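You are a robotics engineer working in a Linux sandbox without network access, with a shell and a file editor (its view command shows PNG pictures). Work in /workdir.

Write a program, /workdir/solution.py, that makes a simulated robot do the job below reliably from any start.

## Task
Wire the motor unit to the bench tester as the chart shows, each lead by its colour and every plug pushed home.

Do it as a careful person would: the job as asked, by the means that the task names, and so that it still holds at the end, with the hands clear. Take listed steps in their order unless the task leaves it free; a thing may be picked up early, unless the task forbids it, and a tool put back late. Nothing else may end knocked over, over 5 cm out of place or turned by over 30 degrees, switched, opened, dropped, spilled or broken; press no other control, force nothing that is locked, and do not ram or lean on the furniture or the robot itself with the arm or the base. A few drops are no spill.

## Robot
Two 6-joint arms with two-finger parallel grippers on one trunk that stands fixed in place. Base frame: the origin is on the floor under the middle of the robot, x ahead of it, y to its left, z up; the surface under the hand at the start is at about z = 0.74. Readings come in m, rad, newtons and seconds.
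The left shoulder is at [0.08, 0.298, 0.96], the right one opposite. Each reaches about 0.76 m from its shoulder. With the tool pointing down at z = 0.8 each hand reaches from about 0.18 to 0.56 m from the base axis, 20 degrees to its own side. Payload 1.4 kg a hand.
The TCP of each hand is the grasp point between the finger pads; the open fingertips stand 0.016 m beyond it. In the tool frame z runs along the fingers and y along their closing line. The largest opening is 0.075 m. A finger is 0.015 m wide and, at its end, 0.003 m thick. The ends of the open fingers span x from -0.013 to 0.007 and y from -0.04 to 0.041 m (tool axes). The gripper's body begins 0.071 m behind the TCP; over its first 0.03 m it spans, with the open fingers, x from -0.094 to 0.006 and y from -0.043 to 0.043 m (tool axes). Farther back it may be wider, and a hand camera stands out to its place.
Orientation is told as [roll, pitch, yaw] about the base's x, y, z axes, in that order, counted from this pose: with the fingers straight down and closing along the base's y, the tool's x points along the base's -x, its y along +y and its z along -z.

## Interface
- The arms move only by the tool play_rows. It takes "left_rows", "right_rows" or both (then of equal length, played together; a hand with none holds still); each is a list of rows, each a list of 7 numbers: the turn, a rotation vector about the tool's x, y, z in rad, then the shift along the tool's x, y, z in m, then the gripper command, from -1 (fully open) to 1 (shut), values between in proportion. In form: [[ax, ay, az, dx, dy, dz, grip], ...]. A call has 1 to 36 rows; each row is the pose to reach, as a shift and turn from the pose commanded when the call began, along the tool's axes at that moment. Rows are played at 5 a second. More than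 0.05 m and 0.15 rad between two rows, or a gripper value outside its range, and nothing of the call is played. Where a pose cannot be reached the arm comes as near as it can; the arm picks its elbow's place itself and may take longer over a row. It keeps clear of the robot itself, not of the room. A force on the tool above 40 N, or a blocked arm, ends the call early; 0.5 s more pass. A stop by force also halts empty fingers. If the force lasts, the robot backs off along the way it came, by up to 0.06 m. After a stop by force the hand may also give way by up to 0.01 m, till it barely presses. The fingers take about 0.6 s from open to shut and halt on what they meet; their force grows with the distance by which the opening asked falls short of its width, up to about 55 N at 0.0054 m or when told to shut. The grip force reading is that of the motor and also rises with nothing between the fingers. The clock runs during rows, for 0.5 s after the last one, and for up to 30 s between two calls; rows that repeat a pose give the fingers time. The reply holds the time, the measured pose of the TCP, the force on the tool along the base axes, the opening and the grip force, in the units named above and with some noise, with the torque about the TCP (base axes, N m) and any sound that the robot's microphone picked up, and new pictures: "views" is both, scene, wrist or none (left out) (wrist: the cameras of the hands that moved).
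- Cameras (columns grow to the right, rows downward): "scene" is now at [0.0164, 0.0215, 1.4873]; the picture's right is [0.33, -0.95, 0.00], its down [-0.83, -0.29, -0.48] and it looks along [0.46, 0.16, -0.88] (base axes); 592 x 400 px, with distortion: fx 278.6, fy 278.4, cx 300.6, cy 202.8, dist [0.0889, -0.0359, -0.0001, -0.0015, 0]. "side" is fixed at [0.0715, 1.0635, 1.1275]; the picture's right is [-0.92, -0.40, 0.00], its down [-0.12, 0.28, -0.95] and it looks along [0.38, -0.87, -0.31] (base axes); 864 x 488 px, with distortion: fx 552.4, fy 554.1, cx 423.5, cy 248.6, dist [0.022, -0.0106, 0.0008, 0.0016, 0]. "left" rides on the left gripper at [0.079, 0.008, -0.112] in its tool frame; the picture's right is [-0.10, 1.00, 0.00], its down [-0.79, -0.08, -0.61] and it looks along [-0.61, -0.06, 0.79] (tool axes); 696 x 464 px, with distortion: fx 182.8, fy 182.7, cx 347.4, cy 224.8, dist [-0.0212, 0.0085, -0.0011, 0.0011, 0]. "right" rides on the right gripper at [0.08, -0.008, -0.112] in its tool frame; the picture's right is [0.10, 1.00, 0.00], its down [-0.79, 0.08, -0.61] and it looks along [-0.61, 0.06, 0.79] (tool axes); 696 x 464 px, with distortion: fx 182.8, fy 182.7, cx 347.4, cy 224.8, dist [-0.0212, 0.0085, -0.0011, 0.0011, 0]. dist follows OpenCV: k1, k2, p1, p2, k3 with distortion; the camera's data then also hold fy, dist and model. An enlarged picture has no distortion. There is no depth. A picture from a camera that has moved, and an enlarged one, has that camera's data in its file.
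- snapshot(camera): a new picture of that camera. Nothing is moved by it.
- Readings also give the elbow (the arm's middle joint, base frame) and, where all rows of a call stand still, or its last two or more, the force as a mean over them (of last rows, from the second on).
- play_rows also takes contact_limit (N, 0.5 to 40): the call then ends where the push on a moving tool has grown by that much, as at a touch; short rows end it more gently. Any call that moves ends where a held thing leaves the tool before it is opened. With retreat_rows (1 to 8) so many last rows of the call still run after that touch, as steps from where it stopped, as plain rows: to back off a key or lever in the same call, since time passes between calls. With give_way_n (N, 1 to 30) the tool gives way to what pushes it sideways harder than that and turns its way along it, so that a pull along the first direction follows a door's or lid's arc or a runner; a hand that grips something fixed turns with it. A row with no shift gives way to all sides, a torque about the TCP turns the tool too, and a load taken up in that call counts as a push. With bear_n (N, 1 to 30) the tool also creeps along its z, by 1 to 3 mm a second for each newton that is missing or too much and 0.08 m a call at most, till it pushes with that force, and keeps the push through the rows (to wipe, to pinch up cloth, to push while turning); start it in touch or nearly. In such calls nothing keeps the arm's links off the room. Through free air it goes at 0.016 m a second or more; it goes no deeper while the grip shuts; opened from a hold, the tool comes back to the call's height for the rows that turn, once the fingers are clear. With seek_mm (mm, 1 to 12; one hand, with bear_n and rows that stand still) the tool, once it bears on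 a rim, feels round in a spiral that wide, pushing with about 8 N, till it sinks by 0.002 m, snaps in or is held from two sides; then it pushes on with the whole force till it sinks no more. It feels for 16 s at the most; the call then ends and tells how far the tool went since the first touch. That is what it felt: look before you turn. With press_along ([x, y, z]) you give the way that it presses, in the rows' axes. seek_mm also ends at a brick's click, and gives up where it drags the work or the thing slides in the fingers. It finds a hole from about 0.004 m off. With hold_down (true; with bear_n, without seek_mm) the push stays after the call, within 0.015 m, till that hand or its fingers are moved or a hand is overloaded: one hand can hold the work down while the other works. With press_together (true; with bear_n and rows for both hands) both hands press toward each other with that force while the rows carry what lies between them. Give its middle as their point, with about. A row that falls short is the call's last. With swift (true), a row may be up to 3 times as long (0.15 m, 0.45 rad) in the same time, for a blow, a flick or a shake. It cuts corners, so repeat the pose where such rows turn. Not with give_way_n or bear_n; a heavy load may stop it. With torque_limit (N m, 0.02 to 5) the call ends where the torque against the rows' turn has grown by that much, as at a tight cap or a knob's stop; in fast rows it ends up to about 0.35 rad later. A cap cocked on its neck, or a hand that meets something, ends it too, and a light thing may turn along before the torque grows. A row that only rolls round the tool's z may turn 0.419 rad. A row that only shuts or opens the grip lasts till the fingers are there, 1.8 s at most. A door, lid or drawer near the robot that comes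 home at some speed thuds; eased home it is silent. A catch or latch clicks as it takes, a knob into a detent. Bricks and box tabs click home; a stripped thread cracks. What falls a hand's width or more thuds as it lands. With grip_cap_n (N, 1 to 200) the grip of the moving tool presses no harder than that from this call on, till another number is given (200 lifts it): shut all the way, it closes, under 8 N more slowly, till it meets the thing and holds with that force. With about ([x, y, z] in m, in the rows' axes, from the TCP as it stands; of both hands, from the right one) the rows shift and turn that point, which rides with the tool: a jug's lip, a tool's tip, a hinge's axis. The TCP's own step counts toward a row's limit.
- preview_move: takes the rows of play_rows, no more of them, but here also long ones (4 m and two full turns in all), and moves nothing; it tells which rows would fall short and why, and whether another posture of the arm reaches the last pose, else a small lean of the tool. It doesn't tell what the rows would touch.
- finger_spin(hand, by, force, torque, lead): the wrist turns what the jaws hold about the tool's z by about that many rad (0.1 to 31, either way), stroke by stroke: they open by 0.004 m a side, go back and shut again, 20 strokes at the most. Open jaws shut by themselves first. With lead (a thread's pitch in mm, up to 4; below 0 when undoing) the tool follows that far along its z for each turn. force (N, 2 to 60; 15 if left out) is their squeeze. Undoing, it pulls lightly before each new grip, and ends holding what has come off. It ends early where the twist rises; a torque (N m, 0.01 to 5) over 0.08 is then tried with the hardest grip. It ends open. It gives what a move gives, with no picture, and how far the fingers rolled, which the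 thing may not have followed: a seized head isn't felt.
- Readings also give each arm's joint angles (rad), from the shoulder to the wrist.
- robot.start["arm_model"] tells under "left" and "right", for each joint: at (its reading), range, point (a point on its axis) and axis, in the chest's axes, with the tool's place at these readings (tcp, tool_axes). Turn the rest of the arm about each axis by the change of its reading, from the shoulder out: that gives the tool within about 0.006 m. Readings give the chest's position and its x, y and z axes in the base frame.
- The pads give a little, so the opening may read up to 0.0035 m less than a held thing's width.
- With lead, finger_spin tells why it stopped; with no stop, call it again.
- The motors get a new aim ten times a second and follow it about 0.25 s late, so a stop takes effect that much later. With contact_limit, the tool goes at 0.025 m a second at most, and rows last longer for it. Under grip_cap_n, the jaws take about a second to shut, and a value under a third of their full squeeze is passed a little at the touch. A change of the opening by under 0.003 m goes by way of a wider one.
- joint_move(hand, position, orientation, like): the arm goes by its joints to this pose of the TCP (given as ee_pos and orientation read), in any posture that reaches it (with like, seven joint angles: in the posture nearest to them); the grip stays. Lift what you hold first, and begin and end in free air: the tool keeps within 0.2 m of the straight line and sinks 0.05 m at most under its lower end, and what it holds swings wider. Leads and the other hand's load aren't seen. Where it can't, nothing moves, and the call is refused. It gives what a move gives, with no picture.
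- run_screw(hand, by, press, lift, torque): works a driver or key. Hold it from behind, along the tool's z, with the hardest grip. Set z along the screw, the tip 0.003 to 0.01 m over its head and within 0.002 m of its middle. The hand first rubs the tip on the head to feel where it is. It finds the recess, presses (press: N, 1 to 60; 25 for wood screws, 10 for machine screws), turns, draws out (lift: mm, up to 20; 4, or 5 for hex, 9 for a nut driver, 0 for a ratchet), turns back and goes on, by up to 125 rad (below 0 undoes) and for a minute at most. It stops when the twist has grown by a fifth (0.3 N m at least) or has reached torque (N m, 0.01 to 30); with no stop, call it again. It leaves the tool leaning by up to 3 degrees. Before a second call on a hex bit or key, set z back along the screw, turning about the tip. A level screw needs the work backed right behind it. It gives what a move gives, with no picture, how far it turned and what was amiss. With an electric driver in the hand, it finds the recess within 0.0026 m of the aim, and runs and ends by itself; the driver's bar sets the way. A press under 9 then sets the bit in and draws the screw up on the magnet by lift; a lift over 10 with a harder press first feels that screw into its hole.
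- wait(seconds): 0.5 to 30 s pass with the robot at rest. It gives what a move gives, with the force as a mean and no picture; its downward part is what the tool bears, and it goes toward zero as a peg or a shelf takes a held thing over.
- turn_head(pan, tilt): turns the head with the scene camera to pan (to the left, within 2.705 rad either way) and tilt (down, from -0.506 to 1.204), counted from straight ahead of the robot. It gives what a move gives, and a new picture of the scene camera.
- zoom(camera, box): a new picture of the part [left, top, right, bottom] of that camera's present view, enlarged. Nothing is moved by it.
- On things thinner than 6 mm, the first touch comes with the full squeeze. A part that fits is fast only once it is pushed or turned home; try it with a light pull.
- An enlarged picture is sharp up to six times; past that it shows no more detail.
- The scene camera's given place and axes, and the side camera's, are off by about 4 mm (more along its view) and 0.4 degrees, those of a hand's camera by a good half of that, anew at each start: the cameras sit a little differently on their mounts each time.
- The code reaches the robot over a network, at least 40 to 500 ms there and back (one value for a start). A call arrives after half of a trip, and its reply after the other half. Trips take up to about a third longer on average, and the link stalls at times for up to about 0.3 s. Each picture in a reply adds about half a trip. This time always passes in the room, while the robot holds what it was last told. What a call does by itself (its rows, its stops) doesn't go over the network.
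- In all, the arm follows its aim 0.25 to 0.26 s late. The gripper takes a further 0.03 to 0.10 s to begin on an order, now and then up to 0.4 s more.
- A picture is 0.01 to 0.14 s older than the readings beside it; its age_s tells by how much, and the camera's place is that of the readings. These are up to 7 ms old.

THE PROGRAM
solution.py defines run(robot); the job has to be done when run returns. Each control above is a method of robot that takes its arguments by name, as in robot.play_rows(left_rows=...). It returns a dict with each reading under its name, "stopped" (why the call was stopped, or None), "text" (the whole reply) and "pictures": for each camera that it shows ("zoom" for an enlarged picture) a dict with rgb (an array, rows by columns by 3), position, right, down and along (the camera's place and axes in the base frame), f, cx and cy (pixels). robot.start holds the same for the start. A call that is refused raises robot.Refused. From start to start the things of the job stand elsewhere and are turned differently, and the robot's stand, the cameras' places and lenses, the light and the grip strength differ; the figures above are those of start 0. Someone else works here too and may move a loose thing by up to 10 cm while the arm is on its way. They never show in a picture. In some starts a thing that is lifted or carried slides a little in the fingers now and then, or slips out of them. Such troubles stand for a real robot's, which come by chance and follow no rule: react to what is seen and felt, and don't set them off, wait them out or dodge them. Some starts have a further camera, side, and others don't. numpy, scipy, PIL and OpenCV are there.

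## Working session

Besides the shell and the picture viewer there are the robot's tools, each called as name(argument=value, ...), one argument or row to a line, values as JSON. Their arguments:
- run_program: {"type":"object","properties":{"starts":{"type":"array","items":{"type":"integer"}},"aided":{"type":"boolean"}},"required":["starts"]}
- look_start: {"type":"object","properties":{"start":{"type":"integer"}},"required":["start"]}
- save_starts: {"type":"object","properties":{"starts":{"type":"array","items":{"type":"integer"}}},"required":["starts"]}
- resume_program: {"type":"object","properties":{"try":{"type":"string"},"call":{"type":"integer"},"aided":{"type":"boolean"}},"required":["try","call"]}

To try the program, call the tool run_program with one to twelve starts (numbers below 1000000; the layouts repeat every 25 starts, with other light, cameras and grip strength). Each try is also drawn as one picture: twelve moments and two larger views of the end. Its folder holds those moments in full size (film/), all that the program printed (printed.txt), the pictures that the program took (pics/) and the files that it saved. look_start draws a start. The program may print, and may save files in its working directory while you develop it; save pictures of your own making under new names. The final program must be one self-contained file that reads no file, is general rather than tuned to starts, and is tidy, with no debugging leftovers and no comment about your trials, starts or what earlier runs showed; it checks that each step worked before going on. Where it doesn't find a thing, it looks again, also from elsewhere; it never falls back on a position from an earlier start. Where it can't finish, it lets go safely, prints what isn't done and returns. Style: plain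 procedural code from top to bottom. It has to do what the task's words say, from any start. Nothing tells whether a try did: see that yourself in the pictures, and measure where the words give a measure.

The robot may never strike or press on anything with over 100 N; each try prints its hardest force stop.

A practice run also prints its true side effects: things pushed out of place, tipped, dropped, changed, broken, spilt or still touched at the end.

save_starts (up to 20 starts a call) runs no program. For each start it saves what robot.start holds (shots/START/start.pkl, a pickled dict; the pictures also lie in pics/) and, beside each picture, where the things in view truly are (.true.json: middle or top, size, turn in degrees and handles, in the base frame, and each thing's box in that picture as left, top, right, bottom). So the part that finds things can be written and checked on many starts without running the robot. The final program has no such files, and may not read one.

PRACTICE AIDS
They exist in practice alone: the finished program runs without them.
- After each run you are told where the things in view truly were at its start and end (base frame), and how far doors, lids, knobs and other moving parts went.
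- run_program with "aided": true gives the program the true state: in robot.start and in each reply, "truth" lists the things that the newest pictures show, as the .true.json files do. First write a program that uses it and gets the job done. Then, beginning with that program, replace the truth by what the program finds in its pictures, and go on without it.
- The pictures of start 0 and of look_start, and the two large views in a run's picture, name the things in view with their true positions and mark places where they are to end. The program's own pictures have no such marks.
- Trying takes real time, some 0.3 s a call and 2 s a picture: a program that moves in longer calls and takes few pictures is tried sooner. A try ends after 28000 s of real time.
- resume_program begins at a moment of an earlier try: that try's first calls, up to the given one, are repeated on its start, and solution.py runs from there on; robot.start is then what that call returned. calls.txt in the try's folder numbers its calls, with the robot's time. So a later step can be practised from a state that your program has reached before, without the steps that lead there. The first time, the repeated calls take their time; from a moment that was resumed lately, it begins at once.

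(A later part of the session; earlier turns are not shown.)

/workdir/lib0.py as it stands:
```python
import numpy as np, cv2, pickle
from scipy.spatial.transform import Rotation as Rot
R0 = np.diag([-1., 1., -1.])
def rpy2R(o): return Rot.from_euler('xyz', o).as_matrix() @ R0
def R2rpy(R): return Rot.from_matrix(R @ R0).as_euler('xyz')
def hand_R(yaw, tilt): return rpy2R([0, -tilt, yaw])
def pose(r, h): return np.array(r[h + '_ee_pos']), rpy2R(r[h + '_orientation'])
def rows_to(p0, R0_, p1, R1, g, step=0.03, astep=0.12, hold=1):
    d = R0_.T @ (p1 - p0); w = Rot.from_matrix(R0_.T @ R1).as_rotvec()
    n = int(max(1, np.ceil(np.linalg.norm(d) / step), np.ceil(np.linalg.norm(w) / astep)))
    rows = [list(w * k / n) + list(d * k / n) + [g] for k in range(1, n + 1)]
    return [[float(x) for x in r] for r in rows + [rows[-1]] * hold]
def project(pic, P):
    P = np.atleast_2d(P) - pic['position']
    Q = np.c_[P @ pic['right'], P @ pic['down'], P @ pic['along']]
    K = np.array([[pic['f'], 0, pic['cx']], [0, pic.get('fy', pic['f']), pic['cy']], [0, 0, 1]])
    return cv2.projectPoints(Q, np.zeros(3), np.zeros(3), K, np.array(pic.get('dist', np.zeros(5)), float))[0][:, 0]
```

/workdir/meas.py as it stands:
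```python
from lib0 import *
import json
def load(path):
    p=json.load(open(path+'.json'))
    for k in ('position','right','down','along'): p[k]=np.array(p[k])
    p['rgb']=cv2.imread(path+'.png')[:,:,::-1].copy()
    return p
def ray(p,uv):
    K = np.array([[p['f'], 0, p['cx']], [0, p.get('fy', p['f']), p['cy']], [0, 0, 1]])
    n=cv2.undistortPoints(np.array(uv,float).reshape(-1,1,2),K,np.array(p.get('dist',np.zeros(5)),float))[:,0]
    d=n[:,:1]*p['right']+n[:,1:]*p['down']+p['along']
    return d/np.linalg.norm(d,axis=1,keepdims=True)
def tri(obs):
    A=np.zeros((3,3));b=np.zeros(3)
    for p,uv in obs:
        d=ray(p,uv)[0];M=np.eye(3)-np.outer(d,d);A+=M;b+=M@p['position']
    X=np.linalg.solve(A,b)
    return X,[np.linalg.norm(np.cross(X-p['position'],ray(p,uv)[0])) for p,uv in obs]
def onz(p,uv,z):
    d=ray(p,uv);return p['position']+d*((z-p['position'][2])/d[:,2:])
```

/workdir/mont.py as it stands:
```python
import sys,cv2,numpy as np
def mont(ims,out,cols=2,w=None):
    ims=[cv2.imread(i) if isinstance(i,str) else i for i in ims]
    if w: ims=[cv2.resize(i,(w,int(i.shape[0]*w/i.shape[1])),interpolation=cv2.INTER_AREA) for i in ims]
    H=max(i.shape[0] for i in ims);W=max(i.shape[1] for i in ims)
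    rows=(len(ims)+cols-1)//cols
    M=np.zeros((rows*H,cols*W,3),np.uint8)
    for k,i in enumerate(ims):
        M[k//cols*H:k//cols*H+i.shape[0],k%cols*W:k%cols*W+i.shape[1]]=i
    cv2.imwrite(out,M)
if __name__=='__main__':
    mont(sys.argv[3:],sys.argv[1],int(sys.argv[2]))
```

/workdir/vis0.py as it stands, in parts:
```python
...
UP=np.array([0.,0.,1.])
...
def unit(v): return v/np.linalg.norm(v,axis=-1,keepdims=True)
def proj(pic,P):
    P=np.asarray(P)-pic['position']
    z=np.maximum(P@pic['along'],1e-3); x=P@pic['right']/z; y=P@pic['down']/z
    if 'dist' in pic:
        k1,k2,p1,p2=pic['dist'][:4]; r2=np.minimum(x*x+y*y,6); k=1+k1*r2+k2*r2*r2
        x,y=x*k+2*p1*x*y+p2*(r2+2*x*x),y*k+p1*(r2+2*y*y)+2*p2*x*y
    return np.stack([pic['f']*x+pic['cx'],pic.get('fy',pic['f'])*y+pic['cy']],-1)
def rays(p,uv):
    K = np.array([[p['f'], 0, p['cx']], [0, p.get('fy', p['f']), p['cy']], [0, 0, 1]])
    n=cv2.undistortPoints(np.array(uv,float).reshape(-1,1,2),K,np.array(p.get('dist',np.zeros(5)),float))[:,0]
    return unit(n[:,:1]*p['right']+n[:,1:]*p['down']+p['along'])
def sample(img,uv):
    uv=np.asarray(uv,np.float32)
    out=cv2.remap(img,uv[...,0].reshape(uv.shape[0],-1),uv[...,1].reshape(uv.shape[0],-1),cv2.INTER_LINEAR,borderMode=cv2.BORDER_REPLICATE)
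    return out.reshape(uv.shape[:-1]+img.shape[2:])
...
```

View /workdir/tmp/a.png

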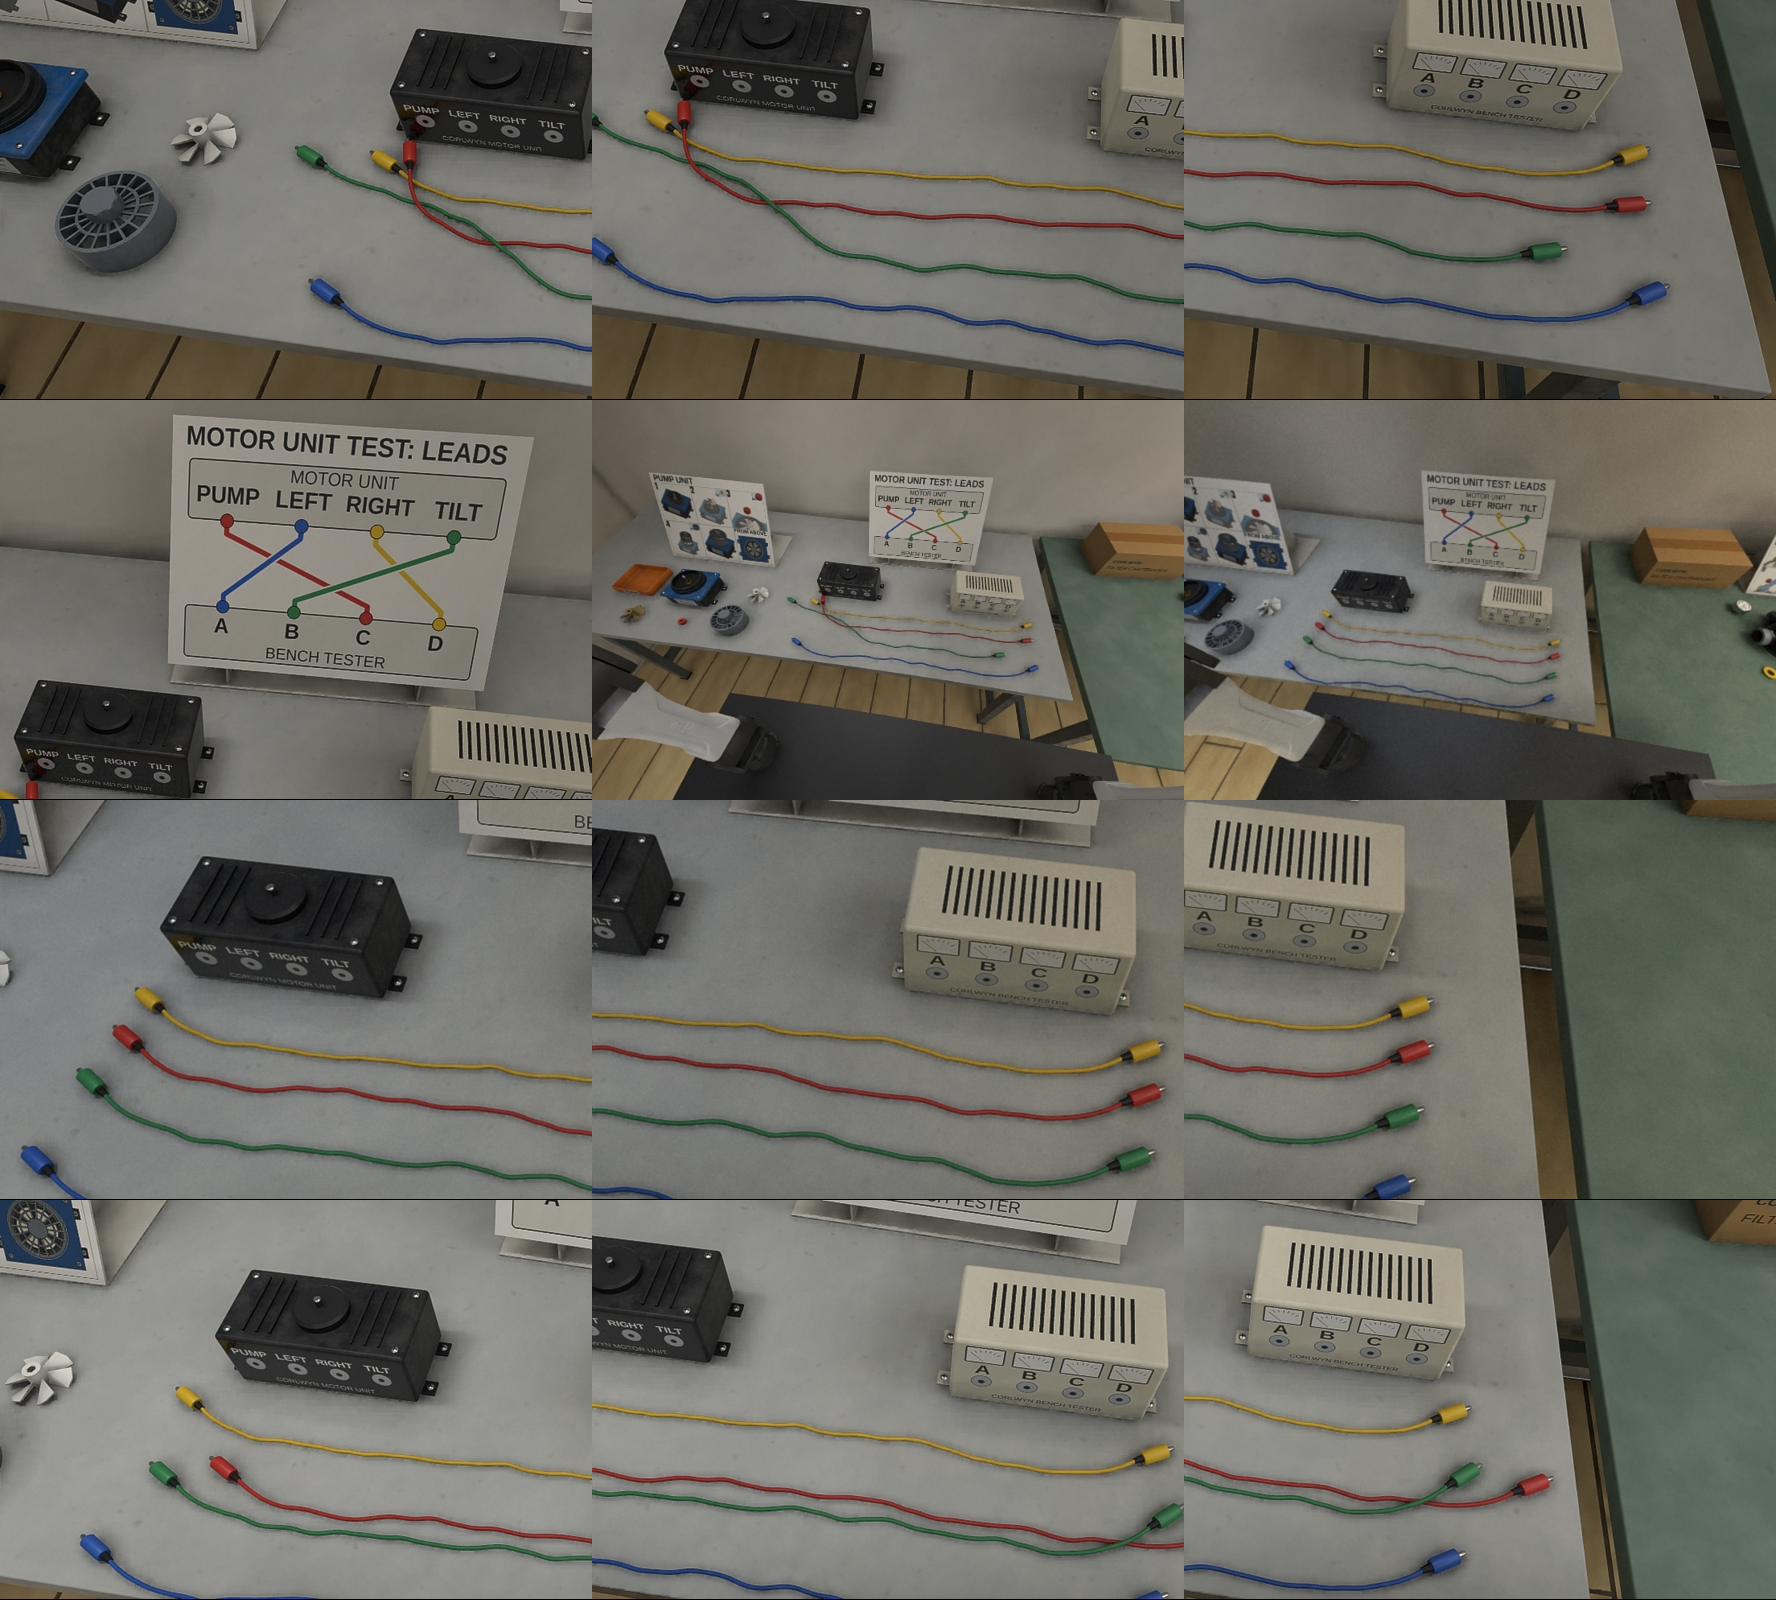

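```bash
cd /workdir; cat > vis1.py <<'EOF'
SOCKET_Z=0.778
PITCH=0.0485
MM=0.0004
def grey(pic): return pic['rgb'].astype(np.float32).mean(2)
def at_height(pic,uv,z):
    d=rays(pic,uv); return pic['position']+d*((z-pic['position'][2])/d[:,2:])
def find_rings(pic):
    g=grey(pic); s=0.0018*pic['f']/0.9
    dog=cv2.GaussianBlur(g,(0,0),2*s)-cv2.GaussianBlur(g,(0,0),0.6*s)
    v,u=np.nonzero((dog==cv2.dilate(dog,np.ones((5,5))))&(dog>2))
    P=at_height(pic,np.c_[u,v],SOCKET_Z)
    a=np.linspace(0,2*np.pi,16,endpoint=False)
    circle=np.c_[0*a,np.cos(a),np.sin(a)]
    g=cv2.GaussianBlur(g,(0,0),0.6)
    ring=sample(g,proj(pic,P[:,None]+0.0062*circle))
    hole=sample(g,proj(pic,P[:,None]+0.001*circle)).mean(1)
    score=(ring.mean(1)-hole)/(ring.std(1)+0.05*ring.mean(1))
    return P[score>2],score[score>2]
def find_rows(P,score):
    rows=[]
    for i in range(len(P)):
        for j in range(len(P)):
            step=(P[j]-P[i])/3
            if abs(np.linalg.norm(step)/PITCH-1)>0.12 or step[1]>-0.8*PITCH: continue
            dist=np.linalg.norm(P[:,None]-(P[i]+np.arange(4)[:,None]*step),axis=2)
            if dist.min(0).max()<0.0025:
                k=dist.argmin(0); rows.append((score[k].min(),P[k]))
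    return sorted(rows,key=lambda r:-r[0])
def face_points(face,yz):
    o,R=face; yz=np.asarray(yz)
    return o+yz[...,:1]*R[:,1]+yz[...,1:]*R[:,2]
def grid(y0,y1,z0,z1,step):
    return np.stack(np.meshgrid(np.arange(y1,y0-step/2,-step),np.arange(z1,z0-step/2,-step)),-1)
def peak(m):
    r,c=np.unravel_index(m.argmax(),m.shape)
    if not(0<r<m.shape[0]-1 and 0<c<m.shape[1]-1): return np.array([c,r],float),0.
    f=lambda a,b,c:(a-c)/(2*min(a-2*b+c,-1e-9))
    return np.array([c+f(*m[r,c-1:c+2]),r+f(*m[r-1:r+2,c])]),float(m[r,c])
SOCKET_Y=PITCH*np.array([1.5,0.5,-0.5,-1.5])
def face_from_rings(pic,P):
    g=grey(pic)
    for _ in range(3):
        left=unit((P[0]-P[3])*[1,1,0]); R=np.c_[np.cross(left,UP),left,UP]
        Q=[]
        for p in P:
            a=sample(g,proj(pic,face_points((p,R),grid(-.011,.011,-.011,.011,2e-4))))
            n=a.shape[0]; m=12; t=a[::-1,::-1][m:-m,m:-m].copy()
            yy,xx=np.mgrid[:n-2*m,:n-2*m]-(n-2*m-1)/2
            w=(np.hypot(xx,yy)<n/2-m).astype(np.float32)
            sh=(peak(cv2.matchTemplate(a,t,cv2.TM_CCOEFF_NORMED,mask=w))[0]-m)/2*2e-4
            Q.append(face_points((p,R),-sh))
        P=at_height(pic,proj(pic,np.array(Q)),SOCKET_Z)
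    return P,R
EOF
cat > t4.py <<'EOF'
from meas import *
exec(open('vis0.py').read());exec(open('vis1.py').read())
import glob
np.set_printoptions(precision=4,suppress=True,linewidth=200)
for f in sorted(glob.glob('runs/005_start*/pics/*_zoom.png'))+['runs/003_start0/pics/003_zoom.png','runs/003_start0/pics/004_zoom.png']:
    p=load(f[:-4]); P,s=find_rings(p); rows=find_rows(P,s)
    for sc,Q in rows:
        Q,R=face_from_rings(p,Q)
        print(f[9:-9],len(P),round(sc,1),Q.mean(0),np.linalg.norm(np.diff(Q,axis=0),axis=1),np.round(np.degrees(np.arctan2(R[1,0],R[0,0])),2),np.round((Q-Q.mean(0))@R[:,0]*1000,2))
EOF
python3 t4.py
```

```text
start1/pics/003 44 7.4 [0.5207 0.3578 0.778 ] [0.0483 0.0482 0.0482] 0.26 [-0.  0.  0. -0.]
start1/pics/003 44 2.0 [0.6056 0.8147 0.778 ] [0.0501 0.0504 0.0487] 0.34 [-0.02 -0.08  0.11 -0.01]
start1/pics/003 44 2.0 [0.6059 0.7652 0.778 ] [0.0504 0.0487 0.0487] 0.34 [-0.06  0.12 -0.01 -0.05]
start1/pics/004 95 8.4 [ 0.523 -0.126  0.778] [0.0485 0.0486 0.0486] 0.28 [-0.01 -0.01  0.04 -0.01]
start1/pics/004 95 7.2 [0.5206 0.3579 0.778 ] [0.0482 0.0481 0.0484] 0.27 [-0.01  0.    0.01 -0.01]
start1/pics/004 95 2.4 [ 0.6586 -0.1406  0.778 ] [0.045  0.0449 0.045 ] 0.32 [ 0.04 -0.07 -0.01  0.04]
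start1/pics/004 95 2.4 [ 0.6085 -0.1294  0.778 ] [0.0449 0.0449 0.045 ] 0.17 [ 0.06  0.45 -0.51  0.01]
start1/pics/004 95 2.4 [ 0.6586 -0.1293  0.778 ] [0.045  0.0447 0.045 ] 0.32 [ 0.04 -0.07 -0.01  0.04]
start1/pics/004 95 2.3 [ 0.6085 -0.1519  0.778 ] [0.0448 0.0449 0.045 ] 0.32 [ 0.47 -0.61 -0.16  0.3 ]
start1/pics/004 95 2.3 [ 0.6595 -0.1518  0.778 ] [0.045  0.0448 0.0449] 1.02 [ 0.04 -0.61  0.53  0.04]
start1/pics/004 95 2.3 [ 0.6084 -0.1407  0.778 ] [0.0449 0.0449 0.045 ] 0.25 [ 0.34 -0.63 -0.11  0.4 ]
start1/pics/004 95 2.1 [ 0.6588 -0.0839  0.778 ] [0.0468 0.045  0.0447] -0.17 [ 0.95 -0.65 -0.37  0.07]
start1/pics/004 95 2.0 [0.6577 0.007  0.778 ] [0.0511 0.048  0.0579] 1.53 [-0.63  0.6   1.63 -1.6 ]
start1/pics/005 57 8.7 [ 0.523 -0.126  0.778] [0.0484 0.0486 0.0485] 0.29 [ 0.03 -0.   -0.05  0.03]
start1/pics/005 57 2.4 [ 0.6086 -0.1407  0.778 ] [0.0448 0.0449 0.0449] 0.25 [ 0.03  0.41 -0.48  0.03]
start1/pics/005 57 2.4 [ 0.6084 -0.1295  0.778 ] [0.0449 0.0448 0.0449] 0.25 [ 0.12  0.31 -0.56  0.12]
start1/pics/005 57 2.3 [ 0.6596 -0.1518  0.778 ] [0.0449 0.0449 0.045 ] -0.29 [-0.36  0.18  0.53 -0.36]
start1/pics/005 57 2.3 [ 0.6084 -0.1519  0.778 ] [0.0449 0.045  0.0449] 0.32 [ 0.4  -0.68 -0.05  0.32]
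start1/pics/005 57 2.3 [ 0.6599 -0.1406  0.778 ] [0.0451 0.0448 0.045 ] 0.32 [ 0.04 -0.07 -0.01  0.04]
start1/pics/005 57 2.3 [ 0.6595 -0.1293  0.778 ] [0.0449 0.0449 0.045 ] 1.02 [-0.37  0.61  0.12 -0.37]
start1/pics/006 145 2.4 [ 0.6086 -0.1407  0.778 ] [0.045  0.0448 0.045 ] 0.86 [-0.38  0.65  0.12 -0.38]
start1/pics/006 145 2.3 [ 0.6591 -0.1406  0.778 ] [0.0449 0.0449 0.045 ] 0.25 [ 0.05 -0.61  0.51  0.05]
start1/pics/006 145 2.3 [ 0.6091 -0.1519  0.778 ] [0.0448 0.045  0.045 ] 0.14 [ 0.05 -0.08 -0.02  0.05]
start1/pics/006 145 2.3 [ 0.6085 -0.1295  0.778 ] [0.045  0.0449 0.0449] 0.78 [-0.33  0.55  0.11 -0.33]
start1/pics/006 145 2.3 [ 0.6595 -0.1518  0.778 ] [0.0448 0.0449 0.045 ] 0.34 [-0.4   0.66  0.13 -0.4 ]
start1/pics/006 145 2.3 [ 0.6597 -0.1293  0.778 ] [0.0449 0.0448 0.045 ] 0.33 [-0.45  0.81  0.08 -0.45]
start1/pics/006 145 2.0 [0.6549 0.089  0.778 ] [0.0518 0.039  0.0447] 2.81 [ 0.   -0.06  0.03  0.02]
start14/pics/003 35 6.5 [0.4721 0.4686 0.778 ] [0.0484 0.0484 0.0485] 0.26 [ 0.01  0.   -0.01  0.  ]
start14/pics/004 62 8.2 [ 0.4742 -0.0162  0.778 ] [0.0485 0.0485 0.0485] 0.23 [ 0.   -0.05  0.04  0.01]
start14/pics/004 62 2.6 [ 0.5539 -0.0079  0.778 ] [0.0449 0.0448 0.0449] -0.13 [-0.27  0.04  0.51 -0.28]
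start14/pics/004 62 2.6 [ 0.5537 -0.019   0.778 ] [0.0449 0.0449 0.0448] -0.14 [ 0.36 -0.59 -0.12  0.35]
start14/pics/004 62 2.5 [ 0.6052 -0.0188  0.778 ] [0.0449 0.0449 0.0449] 0.41 [ 0.04 -0.46  0.39  0.03]
start14/pics/004 62 2.4 [ 0.6049 -0.0076  0.778 ] [0.045  0.0449 0.0449] 0.41 [-0.01 -0.44  0.48 -0.02]
start14/pics/004 62 2.4 [ 0.5538 -0.0303  0.778 ] [0.0449 0.0449 0.0449] 0.46 [ 0.01  0.   -0.   -0.01]
start14/pics/004 62 2.4 [ 0.6055 -0.0301  0.778 ] [0.0449 0.045  0.0448] 0.47 [ 0.04 -0.51  0.43  0.03]
start14/pics/004 62 2.1 [ 0.489 -0.012  0.778] [0.0496 0.0501 0.0501] 0.77 [-1.06  0.85  0.38 -0.17]
start14/pics/004 62 2.0 [ 0.489 -0.012  0.778] [0.0496 0.0501 0.0501] 1.12 [-0.64  0.98  0.19 -0.54]
start14/pics/005 52 8.4 [ 0.4743 -0.0164  0.778 ] [0.0485 0.0486 0.0485] 0.26 [-0.   -0.02  0.03 -0.  ]
start14/pics/005 52 2.5 [ 0.6053 -0.019   0.778 ] [0.0449 0.0449 0.0449] -0.1 [ 0.04 -0.06 -0.01  0.03]
start14/pics/005 52 2.5 [ 0.605  -0.0078  0.778 ] [0.0449 0.0449 0.0449] -0.03 [ 0.04  0.04 -0.12  0.03]
start14/pics/005 52 2.5 [ 0.5539 -0.0304  0.778 ] [0.045  0.0448 0.045 ] 0.52 [ 0.04 -0.01 -0.06  0.03]
start14/pics/005 52 2.5 [ 0.5541 -0.0192  0.778 ] [0.045  0.0449 0.0449] -0.01 [ 0.04  0.41 -0.48  0.03]
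start14/pics/005 52 2.4 [ 0.554 -0.008  0.778] [0.045  0.0448 0.0449] -0.07 [-0.29  0.12  0.47 -0.3 ]
start14/pics/005 52 2.4 [ 0.6057 -0.0302  0.778 ] [0.0448 0.045  0.0449] -0.1 [ 0.04 -0.06 -0.01  0.03]
start14/pics/006 106 2.5 [ 0.6052 -0.0077  0.778 ] [0.045  0.0449 0.0449] 0.28 [ 0.38 -0.56 -0.18  0.36]
start14/pics/006 106 2.4 [ 0.605  -0.0189  0.778 ] [0.0449 0.0449 0.0449] -0.35 [ 0.05 -0.57  0.48  0.04]
start14/pics/006 106 2.3 [ 0.6055 -0.0302  0.778 ] [0.0449 0.0448 0.045 ] 0.2 [ 0.42 -0.63 -0.19  0.41]
start17/pics/003 23 8.7 [0.5564 0.2566 0.778 ] [0.0478 0.0477 0.0478] 0.13 [ 0.01 -0.   -0.01  0.01]
start17/pics/004 29 9.0 [0.5564 0.2566 0.778 ] [0.0478 0.0477 0.0478] 0.15 [ 0.01 -0.01 -0.02  0.01]
start17/pics/005 55 9.2 [ 0.5575 -0.2224  0.778 ] [0.048  0.048  0.0481] 0.13 [-0.   -0.02  0.02 -0.  ]
start17/pics/005 55 2.6 [ 0.6463 -0.2474  0.778 ] [0.0443 0.0443 0.0444] 0.02 [ 0.36 -0.12 -0.6   0.36]
start17/pics/005 55 2.6 [ 0.6465 -0.2585  0.778 ] [0.0444 0.0443 0.0445] 0.09 [ 0.35 -0.09 -0.62  0.37]
start17/pics/005 55 2.4 [ 0.6463 -0.2363  0.778 ] [0.0444 0.0443 0.0445] 0.02 [ 0.09 -0.56  0.4   0.08]
start17/pics/006 144 8.8 [0.5562 0.2566 0.778 ] [0.0478 0.0478 0.0478] 0.15 [ 0.    0.01 -0.01  0.  ]
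start17/pics/006 144 2.5 [ 0.6463 -0.2363  0.778 ] [0.0443 0.0444 0.0443] 0.45 [ 0.  0. -0. -0.]
start17/pics/006 144 2.5 [ 0.6464 -0.2473  0.778 ] [0.0444 0.0444 0.0443] 0.53 [ 0.05 -0.01 -0.07  0.04]
start17/pics/006 144 2.4 [ 0.695  -0.2362  0.778 ] [0.0444 0.0443 0.0444] -0.07 [ 0.1  -0.09 -0.09  0.09]
start17/pics/006 144 2.4 [ 0.695  -0.2583  0.778 ] [0.0443 0.0444 0.0445] 0.02 [ 0.   -0.06  0.06 -0.  ]
start17/pics/006 144 2.4 [ 0.6951 -0.2472  0.778 ] [0.0443 0.0443 0.0444] -0.07 [ 0.05 -0.14 -0.14  0.22]
start21/pics/003 64 7.3 [0.4657 0.462  0.778 ] [0.0485 0.0482 0.0481] -0.0 [ 0.03 -0.07  0.    0.03]
start21/pics/004 83 8.2 [ 0.4661 -0.0222  0.778 ] [0.0486 0.0486 0.0487] 0.05 [ 0.    0.01 -0.01 -0.  ]
start21/pics/004 83 2.5 [ 0.5444 -0.0256  0.778 ] [0.045  0.0449 0.0451] 0.13 [ 0.03 -0.06 -0.01  0.04]
start21/pics/004 83 2.4 [ 0.597  -0.0369  0.778 ] [0.045  0.0449 0.0451] 0.01 [ 0.07 -0.47  0.33  0.07]
start21/pics/004 83 2.4 [ 0.545  -0.0143  0.778 ] [0.045  0.0449 0.045 ] 0.13 [ 0.03 -0.06 -0.01  0.04]
start21/pics/004 83 2.4 [ 0.5451 -0.0368  0.778 ] [0.045  0.045  0.0449] 0.13 [ 0.03 -0.06 -0.01  0.04]
start21/pics/004 83 2.4 [ 0.5972 -0.0144  0.778 ] [0.045  0.0449 0.045 ] -0.05 [ 0.03 -0.46  0.39  0.04]
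start21/pics/004 83 2.3 [ 0.5971 -0.0257  0.778 ] [0.0449 0.045  0.045 ] 0.45 [ 0.03  0.34 -0.4   0.04]
start21/pics/005 55 2.5 [ 0.5448 -0.0369  0.778 ] [0.0449 0.045  0.045 ] -0.22 [-0.24  0.08  0.4  -0.24]
start21/pics/005 55 2.5 [ 0.5445 -0.0256  0.778 ] [0.045 0.045 0.045] 0.19 [ 0.03 -0.1   0.03  0.04]
start21/pics/005 55 2.5 [ 0.5971 -0.0257  0.778 ] [0.045  0.0449 0.045 ] 0.12 [ 0.03 -0.45  0.38  0.04]
start21/pics/005 55 2.5 [ 0.597 -0.037  0.778] [0.045  0.045  0.0451] 0.62 [ 0.03  0.34 -0.4   0.04]
start21/pics/005 55 2.4 [ 0.5968 -0.0145  0.778 ] [0.045  0.0449 0.045 ] 0.07 [-0.3   0.44  0.14 -0.29]
start4/pics/003 43 8.0 [0.4612 0.4196 0.778 ] [0.0489 0.0488 0.0489] -0.02 [-0.   -0.01  0.01 -0.  ]
start4/pics/004 66 8.5 [ 0.4612 -0.0671  0.778 ] [0.0485 0.0485 0.0485] -0.01 [ 0.02 -0.05  0.01  0.02]
start4/pics/004 66 2.5 [ 0.5395 -0.0872  0.778 ] [0.045  0.0448 0.0449] 0.2 [ 0.36 -0.07 -0.51  0.22]
start4/pics/004 66 2.5 [ 0.5396 -0.0759  0.778 ] [0.0448 0.0449 0.0448] 0.14 [-0.23  0.42  0.03 -0.22]
start4/pics/004 66 2.4 [ 0.5916 -0.0758  0.778 ] [0.0448 0.0449 0.0448] -0.04 [ 0.35 -0.64 -0.06  0.36]
start4/pics/004 66 2.4 [ 0.5397 -0.0647  0.778 ] [0.0449 0.045  0.0447] 0.14 [ 0.31 -0.09 -0.47  0.25]
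start4/pics/004 66 2.4 [ 0.5915 -0.087   0.778 ] [0.0449 0.0448 0.0448] 0.03 [-0.28  0.09  0.46 -0.27]
start4/pics/004 66 2.4 [ 0.5915 -0.0646  0.778 ] [0.0448 0.045  0.0448] 0.03 [ 0.03  0.41 -0.48  0.04]
start4/pics/005 60 8.7 [ 0.4612 -0.067   0.778 ] [0.0486 0.0485 0.0485] -0.01 [-0.01  0.01  0.01 -0.01]
start4/pics/005 60 2.5 [ 0.5398 -0.0759  0.778 ] [0.0449 0.0449 0.0448] 0.14 [-0.28  0.44  0.11 -0.27]
start4/pics/005 60 2.4 [ 0.5396 -0.0647  0.778 ] [0.0449 0.0449 0.0449] -0.36 [ 0.07 -0.08 -0.07  0.08]
start4/pics/005 60 2.4 [ 0.5916 -0.0645  0.778 ] [0.0449 0.0448 0.0449] 0.03 [ 0.03  0.4  -0.48  0.04]
start4/pics/005 60 2.4 [ 0.5916 -0.0757  0.778 ] [0.0449 0.0448 0.0448] 0.03 [ 0.35 -0.54 -0.16  0.35]
start4/pics/005 60 2.4 [ 0.5911 -0.0869  0.778 ] [0.0449 0.0448 0.0448] 0.03 [-0.    0.37 -0.37  0.  ]
start4/pics/005 60 2.4 [ 0.5394 -0.0871  0.778 ] [0.045  0.0447 0.0448] -0.36 [-0. -0.  0.  0.]
start5/pics/003 38 9.2 [0.5716 0.2672 0.778 ] [0.0487 0.0487 0.0487] 0.28 [ 0.01 -0.   -0.02  0.01]
start5/pics/003 38 2.4 [0.6551 0.7549 0.778 ] [0.0516 0.051  0.0506] 0.33 [-0.    0.03 -0.02 -0.  ]
start5/pics/003 38 2.4 [0.6554 0.704  0.778 ] [0.051  0.0506 0.0503] 0.32 [ 0.01 -0.03  0.01  0.01]
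start5/pics/003 38 2.2 [0.6548 0.8061 0.778 ] [0.0518 0.0516 0.051 ] 0.31 [-0.01 -0.02  0.03 -0.  ]
start5/pics/003 38 2.2 [0.6544 0.8473 0.778 ] [0.0524 0.0518 0.0515] 0.31 [ 0.    0.   -0.01  0.  ]
start5/pics/003 38 2.1 [0.6548 0.7854 0.778 ] [0.0519 0.0512 0.0513] 0.33 [ 0.04  0.02 -0.1   0.04]
start5/pics/003 38 2.1 [0.6551 0.7343 0.778 ] [0.0512 0.0513 0.0502] 0.25 [-0.03 -0.08  0.15 -0.03]
start5/pics/003 38 2.1 [0.6553 0.6836 0.778 ] [0.0513 0.0502 0.0501] 0.29 [-0.04  0.14 -0.04 -0.05]
start5/pics/004 37 8.9 [0.5716 0.2673 0.778 ] [0.0486 0.0487 0.0488] 0.3 [ 0.01 -0.04  0.02  0.01]
start5/pics/005 48 9.8 [ 0.5742 -0.2195  0.778 ] [0.0487 0.0487 0.0486] 0.33 [ 0.01 -0.02  0.    0.01]
start5/pics/005 48 2.4 [ 0.6656 -0.2449  0.778 ] [0.045  0.045  0.0451] 0.1 [ 0.44 -0.68 -0.21  0.44]
start5/pics/005 48 2.4 [ 0.6658 -0.2336  0.778 ] [0.045  0.045  0.0451] 0.1 [ 0.08  0.43 -0.58  0.07]
start5/pics/005 48 2.4 [ 0.6653 -0.2561  0.778 ] [0.0451 0.045  0.0451] 0.78 [ 0.02 -0.04  0.07 -0.05]
start5/pics/005 48 2.0 [ 0.5732 -0.1712  0.778 ] [0.0473 0.0487 0.0487] 1.56 [-0.78  1.32  0.25 -0.79]
start5/pics/006 143 8.1 [0.5716 0.2674 0.778 ] [0.0487 0.0487 0.0487] 0.29 [ 0.   -0.01  0.    0.  ]
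start5/pics/006 143 2.6 [ 0.6655 -0.2561  0.778 ] [0.045  0.0451 0.045 ] -0.08 [ 0.05 -0.08 -0.02  0.05]
start5/pics/006 143 2.4 [ 0.716  -0.2446  0.778 ] [0.0448 0.0451 0.0451] 0.92 [ 0.05  0.54 -0.63  0.04]
start5/pics/006 143 2.4 [ 0.6655 -0.2448  0.778 ] [0.045 0.045 0.045] -0.08 [ 0.05 -0.08 -0.02  0.05]
start5/pics/006 143 2.4 [ 0.7162 -0.2558  0.778 ] [0.0452 0.045  0.0451] 0.12 [ 0.52 -0.24 -0.79  0.51]
start5/pics/006 143 2.3 [ 0.7161 -0.2333  0.778 ] [0.0452 0.045  0.0451] 0.92 [ 0.    0.68 -0.68 -0.  ]
start5/pics/006 143 2.3 [ 0.6656 -0.2335  0.778 ] [0.0451 0.0451 0.045 ] 0.01 [ 0.  0. -0. -0.]
start5/pics/006 143 2.1 [1.2498 0.0528 0.778 ] [0.0528 0.0461 0.0503] 8.33 [ 0.6   0.93 -0.63 -0.9 ]
start5/pics/006 143 2.0 [1.4088 0.0218 0.778 ] [0.0446 0.0403 0.0479] 8.33 [-0.05  0.09  0.15 -0.19]
start6/pics/003 28 6.8 [0.4762 0.4184 0.778 ] [0.0489 0.0488 0.0488] -0.2 [-0.01  0.02  0.   -0.01]
start6/pics/004 54 8.7 [ 0.4745 -0.068   0.778 ] [0.0485 0.0484 0.0484] -0.2 [-0.   -0.    0.01 -0.  ]
start6/pics/004 54 2.5 [ 0.5539 -0.0772  0.778 ] [0.0448 0.0448 0.0447] -0.14 [ 0.04 -0.02 -0.07  0.05]
start6/pics/004 54 2.5 [ 0.5536 -0.0661  0.778 ] [0.0449 0.0448 0.0447] -0.14 [ 0.04 -0.02 -0.07  0.05]
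start6/pics/004 54 2.4 [ 0.6051 -0.0884  0.778 ] [0.0449 0.0448 0.0448] -0.08 [-0.33  0.59  0.05 -0.32]
start6/pics/004 54 2.4 [ 0.5541 -0.0884  0.778 ] [0.0448 0.0447 0.0448] -0.14 [ 0.06  0.01 -0.08  0.01]
start6/pics/004 54 2.4 [ 0.6054 -0.0772  0.778 ] [0.0449 0.0447 0.0448] -0.78 [-0. -0.  0.  0.]
start6/pics/004 54 2.4 [ 0.6055 -0.0661  0.778 ] [0.0449 0.0449 0.0449] -0.16 [ 0.36 -0.13 -0.61  0.37]
start6/pics/005 48 8.5 [ 0.4746 -0.068   0.778 ] [0.0484 0.0484 0.0484] -0.19 [-0.    0.01 -0.   -0.  ]
start6/pics/005 48 2.4 [ 0.6058 -0.0661  0.778 ] [0.0448 0.0449 0.0446] -0.16 [ 0.41 -0.08 -0.74  0.42]
start6/pics/005 48 2.4 [ 0.5542 -0.0884  0.778 ] [0.0448 0.0448 0.0448] -0.14 [ 0.05 -0.   -0.06  0.01]
start6/pics/005 48 2.4 [ 0.5539 -0.0772  0.778 ] [0.0448 0.0448 0.0446] -0.14 [ 0.04 -0.02 -0.07  0.05]
start6/pics/005 48 2.4 [ 0.5535 -0.0661  0.778 ] [0.0448 0.0448 0.0447] -0.21 [-0. -0.  0.  0.]
start6/pics/005 48 2.4 [ 0.6056 -0.0773  0.778 ] [0.0449 0.0448 0.0449] -0.87 [ 0.02 -0.1  -0.03  0.11]
start6/pics/005 48 2.3 [ 0.6054 -0.0885  0.778 ] [0.0448 0.0448 0.0448] -0.16 [-0.37  0.61  0.12 -0.36]
start6/pics/006 117 2.4 [ 0.6053 -0.0772  0.778 ] [0.0449 0.0448 0.0448] -0.38 [ 0.4  -0.75 -0.07  0.41]
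start6/pics/006 117 2.4 [ 0.6054 -0.0884  0.778 ] [0.0449 0.0448 0.0448] -0.38 [ 0.4  -0.74 -0.07  0.41]
start6/pics/006 117 2.3 [ 0.6058 -0.066   0.778 ] [0.0448 0.0448 0.0449] -0.46 [-0.01  0.54 -0.54  0.  ]
start6/pics/006 117 2.0 [1.2933 0.1032 0.778 ] [0.0449 0.0542 0.0392] -1.44 [-0.69 -3.08  2.33  1.44]
start9/pics/003 34 7.3 [0.5231 0.4186 0.778 ] [0.0487 0.0487 0.0486] -0.32 [ 0.01 -0.02  0.01  0.  ]
start9/pics/004 53 8.2 [ 0.5206 -0.066   0.778 ] [0.0483 0.0483 0.0481] -0.29 [-0.01 -0.01  0.03 -0.01]
start9/pics/004 53 2.5 [ 0.6059 -0.0638  0.778 ] [0.0447 0.0446 0.0446] -0.33 [ 0.09 -0.06 -0.06  0.03]
start9/pics/004 53 2.5 [ 0.6559 -0.0638  0.778 ] [0.0446 0.0446 0.0446] 0.09 [-0.3   0.06  0.56 -0.32]
start9/pics/004 53 2.4 [ 0.656  -0.0749  0.778 ] [0.0447 0.0446 0.0445] 0.09 [ 0.04  0.4  -0.47  0.03]
start9/pics/004 53 2.4 [ 0.6053 -0.0749  0.778 ] [0.0447 0.0447 0.0444] -0.33 [ 0.01  0.   -0.   -0.01]
start9/pics/005 43 8.2 [ 0.5206 -0.0659  0.778 ] [0.0483 0.0482 0.0483] -0.3 [-0.01  0.01  0.   -0.01]
start9/pics/005 43 2.5 [ 0.6053 -0.086   0.778 ] [0.0446 0.0446 0.0446] -0.15 [ 0.08 -0.07 -0.07  0.06]
start9/pics/005 43 2.5 [ 0.6056 -0.0749  0.778 ] [0.0446 0.0445 0.0447] -0.7 [-0.25  0.04  0.46 -0.26]
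start9/pics/005 43 2.4 [ 0.6054 -0.0638  0.778 ] [0.0447 0.0446 0.0446] -0.27 [ 0.04 -0.01 -0.06  0.03]
start9/pics/006 137 2.4 [ 0.6552 -0.0637  0.778 ] [0.0447 0.0445 0.0447] -0.11 [ 0.05 -0.01 -0.07  0.03]
start9/pics/006 137 2.4 [ 0.6558 -0.086   0.778 ] [0.0447 0.0447 0.0445] -0.12 [ 0.05 -0.01 -0.07  0.03]
start9/pics/006 137 2.4 [ 0.6555 -0.0749  0.778 ] [0.0447 0.0445 0.0447] -0.12 [ 0.05 -0.01 -0.07  0.03]
start0/pics/003 54 7.2 [0.5192 0.458  0.778 ] [0.0484 0.0484 0.0484] 0.19 [-0.01  0.01  0.01 -0.01]
start0/pics/004 87 8.0 [ 0.5209 -0.0274  0.778 ] [0.0487 0.0486 0.0488] 0.19 [ 0.01 -0.02  0.    0.01]
start0/pics/004 87 2.3 [ 0.6079 -0.0326  0.778 ] [0.0451 0.0451 0.0451] 0.06 [-0.04  0.14 -0.06 -0.04]
start0/pics/004 87 2.3 [ 0.659  -0.0438  0.778 ] [0.0452 0.0451 0.0451] 0.4 [ 0.11  0.17 -0.38  0.1 ]
start0/pics/004 87 2.3 [ 0.608  -0.0438  0.778 ] [0.0451 0.0451 0.0452] 0.47 [-0.09 -0.03  0.22 -0.1 ]
start0/pics/004 87 2.3 [ 0.6079 -0.0213  0.778 ] [0.045  0.0451 0.0452] -0.03 [ 0.16 -0.38  0.07  0.15]
start0/pics/004 87 2.3 [ 0.6589 -0.0213  0.778 ] [0.0451 0.0451 0.0452] 0.67 [-0.1   0.59 -0.38 -0.11]
start0/pics/004 87 2.2 [ 0.6589 -0.0325  0.778 ] [0.0451 0.0452 0.0451] 0.32 [-0.15 -0.02  0.32 -0.16]
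```

```bash
cd /workdir; sed -i 's/return P\[score>2\],score\[score>2\]/return P[score>3.5],score[score>3.5]/' vis1.py; cat >> vis1.py <<'EOF'
FACE=(-0.100,0.100,-0.034,0.040)
HALF=14
def flatten(img):
    return np.log(cv2.GaussianBlur(img,(0,0),1.0)+8)
def learn_face(pic,P):
    P,R=face_from_rings(pic,P)
    k=3*PITCH/np.linalg.norm(P[0]-P[3])
    face=(pic['position']+k*(P.mean(0)-pic['position']),R)
    yz=grid(*FACE,MM)
    img=flatten(sample(grey(pic),proj(pic,face_points(face,yz))))
    inner=np.zeros(img.shape,np.uint8); inner[HALF:-HALF,HALF:-HALF]=1
    eig=cv2.cornerMinEigenVal(img,2*HALF-3,3)
    spots=[]; eig=eig*inner; top=eig.max()
    while eig.max()>0.03*top:
        r,c=np.unravel_index(eig.argmax(),eig.shape); spots.append((c,r)); cv2.circle(eig,(int(c),int(r)),12,0,-1)
    spots=np.array(spots)
    return dict(face=face,img=img,spots=spots,yz=yz[spots[:,1],spots[:,0]])
def match_maps(pic,box,face,reach,shrink=1):
    m=reach*MM
    yz=grid(FACE[0]-m,FACE[1]+m,FACE[2]-m,FACE[3]+m,MM)
    img=sample(grey(pic),proj(pic,face_points(face,yz)))
    img=flatten(cv2.GaussianBlur(img,(0,0),0.5,sigmaY=1.2))
    maps=[]
    for c,r in box['spots']:
        a=img[r-HALF:r+HALF+2*reach+1:shrink,c-HALF:c+HALF+2*reach+1:shrink]
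        t=box['img'][r-HALF:r+HALF+1:shrink,c-HALF:c+HALF+1:shrink]
        maps.append(cv2.matchTemplate(np.ascontiguousarray(a),np.ascontiguousarray(t),cv2.TM_CCOEFF_NORMED))
    return np.array(maps)
def moved(face,x,about):
    Rx=Rot.from_rotvec(x[3:]).as_matrix()
    return about+Rx@(face[0]-about)+x[:3],Rx@face[1]
def see_face(pic,box,guess,coarse=True):
    face=guess; cam=pic['position']
    if coarse:
        maps=match_maps(pic,box,face,100,2)
        vote=sum(cv2.dilate(np.clip(m-0.6,0,1)**2,np.ones((7,7))) for m in maps)
        sh=(peak(cv2.GaussianBlur(vote,(0,0),2))[0]*2-100)*MM
        face=(face_points(face,-sh),face[1])
    for reach,soft,least in ((24,2e-3,.8),(14,1e-3,.8),(8,4e-4,.82),(4,1.5e-4,.85),(3,1.5e-4,.85)):
        found=[peak(m) for m in match_maps(pic,box,face,reach)]
        ok=np.array([q>least for _,q in found])
        if ok.sum()<6: return None,0,None
        yz=box['yz'][ok]; seen=yz-(np.array([s for s,_ in found])[ok]-reach)*MM
        d=unit(face_points(face,seen)-cam)
        def miss(x):
            o,R=moved(face,x,cam)
            hit=cam+d*((o-cam)@R[:,0]/(d@R[:,0]))[:,None]
            return (hit-o)@R[:,1:]-yz
        def res(x):
            r=miss(x)/soft; n=np.linalg.norm(r,axis=1,keepdims=True)+1e-9
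            o,R=moved(face,x,cam)
            return np.r_[(r*np.sqrt(np.log1p(n*n))/n).ravel(),Rot.from_matrix(R@guess[1].T).as_rotvec()/0.1,(o-guess[0])/0.03]
        x=least_squares(res,np.zeros(6),x_scale=[1e-3]*3+[1e-2]*3,max_nfev=30).x
        err=np.linalg.norm(miss(x),axis=1); face=moved(face,x,cam)
    return face,int(np.sum(err<4e-4)),(yz,err)
def draw_face(pic,box,face,info):
    yz=grid(*FACE,MM)
    a=sample(grey(pic),proj(pic,face_points(face,yz)))
    n=lambda x:np.clip((x-np.percentile(x,2))/(np.percentile(x,99.5)-np.percentile(x,2)),0,1)*255
    im=np.dstack([n(flatten(a)),n(flatten(a)),n(box['img'])]).astype(np.uint8).copy()
    for p,e in zip(*info): cv2.circle(im,(int((FACE[1]-p[0])/MM),int((FACE[3]-p[1])/MM)),2,(0,255,0) if e<4e-4 else (255,0,255),-1)
    return im
EOF
cat > t5.py <<'EOF'
from meas import *
exec(open('vis0.py').read());exec(open('vis1.py').read())
from mont import mont
import time
np.set_printoptions(precision=4,suppress=True,linewidth=200)
P='runs/003_start0/pics/';ims=[]
for a,bs in(('003_zoom',('010_zoom','011_zoom','009_left')),('004_zoom',('018_zoom','019_zoom','017_right'))):
    p=load(P+a);box=learn_face(p,find_rows(*find_rings(p))[0][1])
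    print(len(box['spots']),box['face'][0])
    for b in bs:
        q=load(P+b);t=time.time()
        f,n,info=see_face(q,box,box['face'])
        if f is None: print('none');continue
        print(b,n,len(info[1]),np.median(info[1])*1000,f[0],np.degrees(Rot.from_matrix(f[1]).as_rotvec()),time.time()-t)
        ims.append(draw_face(q,box,f,info))
mont([cv2.resize(i,None,fx=1.7,fy=1.7) for i in ims],'tmp/a.png',2)
EOF
python3 t5.py
```

```text
272 [0.5203 0.4589 0.7764]
010_zoom 137 159 0.14723996908180156 [0.5162 0.4616 0.79  ] [ 0.703  -2.4613 -0.4525] 0.6503851413726807
011_zoom 161 178 0.14472342713328157 [0.5163 0.4616 0.7899] [ 0.6336 -2.4686 -0.6041] 0.581904411315918
009_left 130 170 0.24451867660771082 [0.5161 0.4615 0.7896] [ 0.5602 -2.5639 -0.8467] 0.5809457302093506
179 [ 0.519  -0.0272  0.7807]
018_zoom 110 123 0.08171833018939492 [ 0.5203 -0.0297  0.7722] [-2.8029  2.3181 -1.9955] 0.41530489921569824
019_zoom 116 130 0.07743746661680624 [ 0.5202 -0.0298  0.7722] [-2.8314  2.3567 -2.0203] 0.41497802734375
017_right 105 120 0.13009440268835032 [ 0.5201 -0.0301  0.7719] [-2.8785  2.3615 -2.0339] 0.43582797050476074
```

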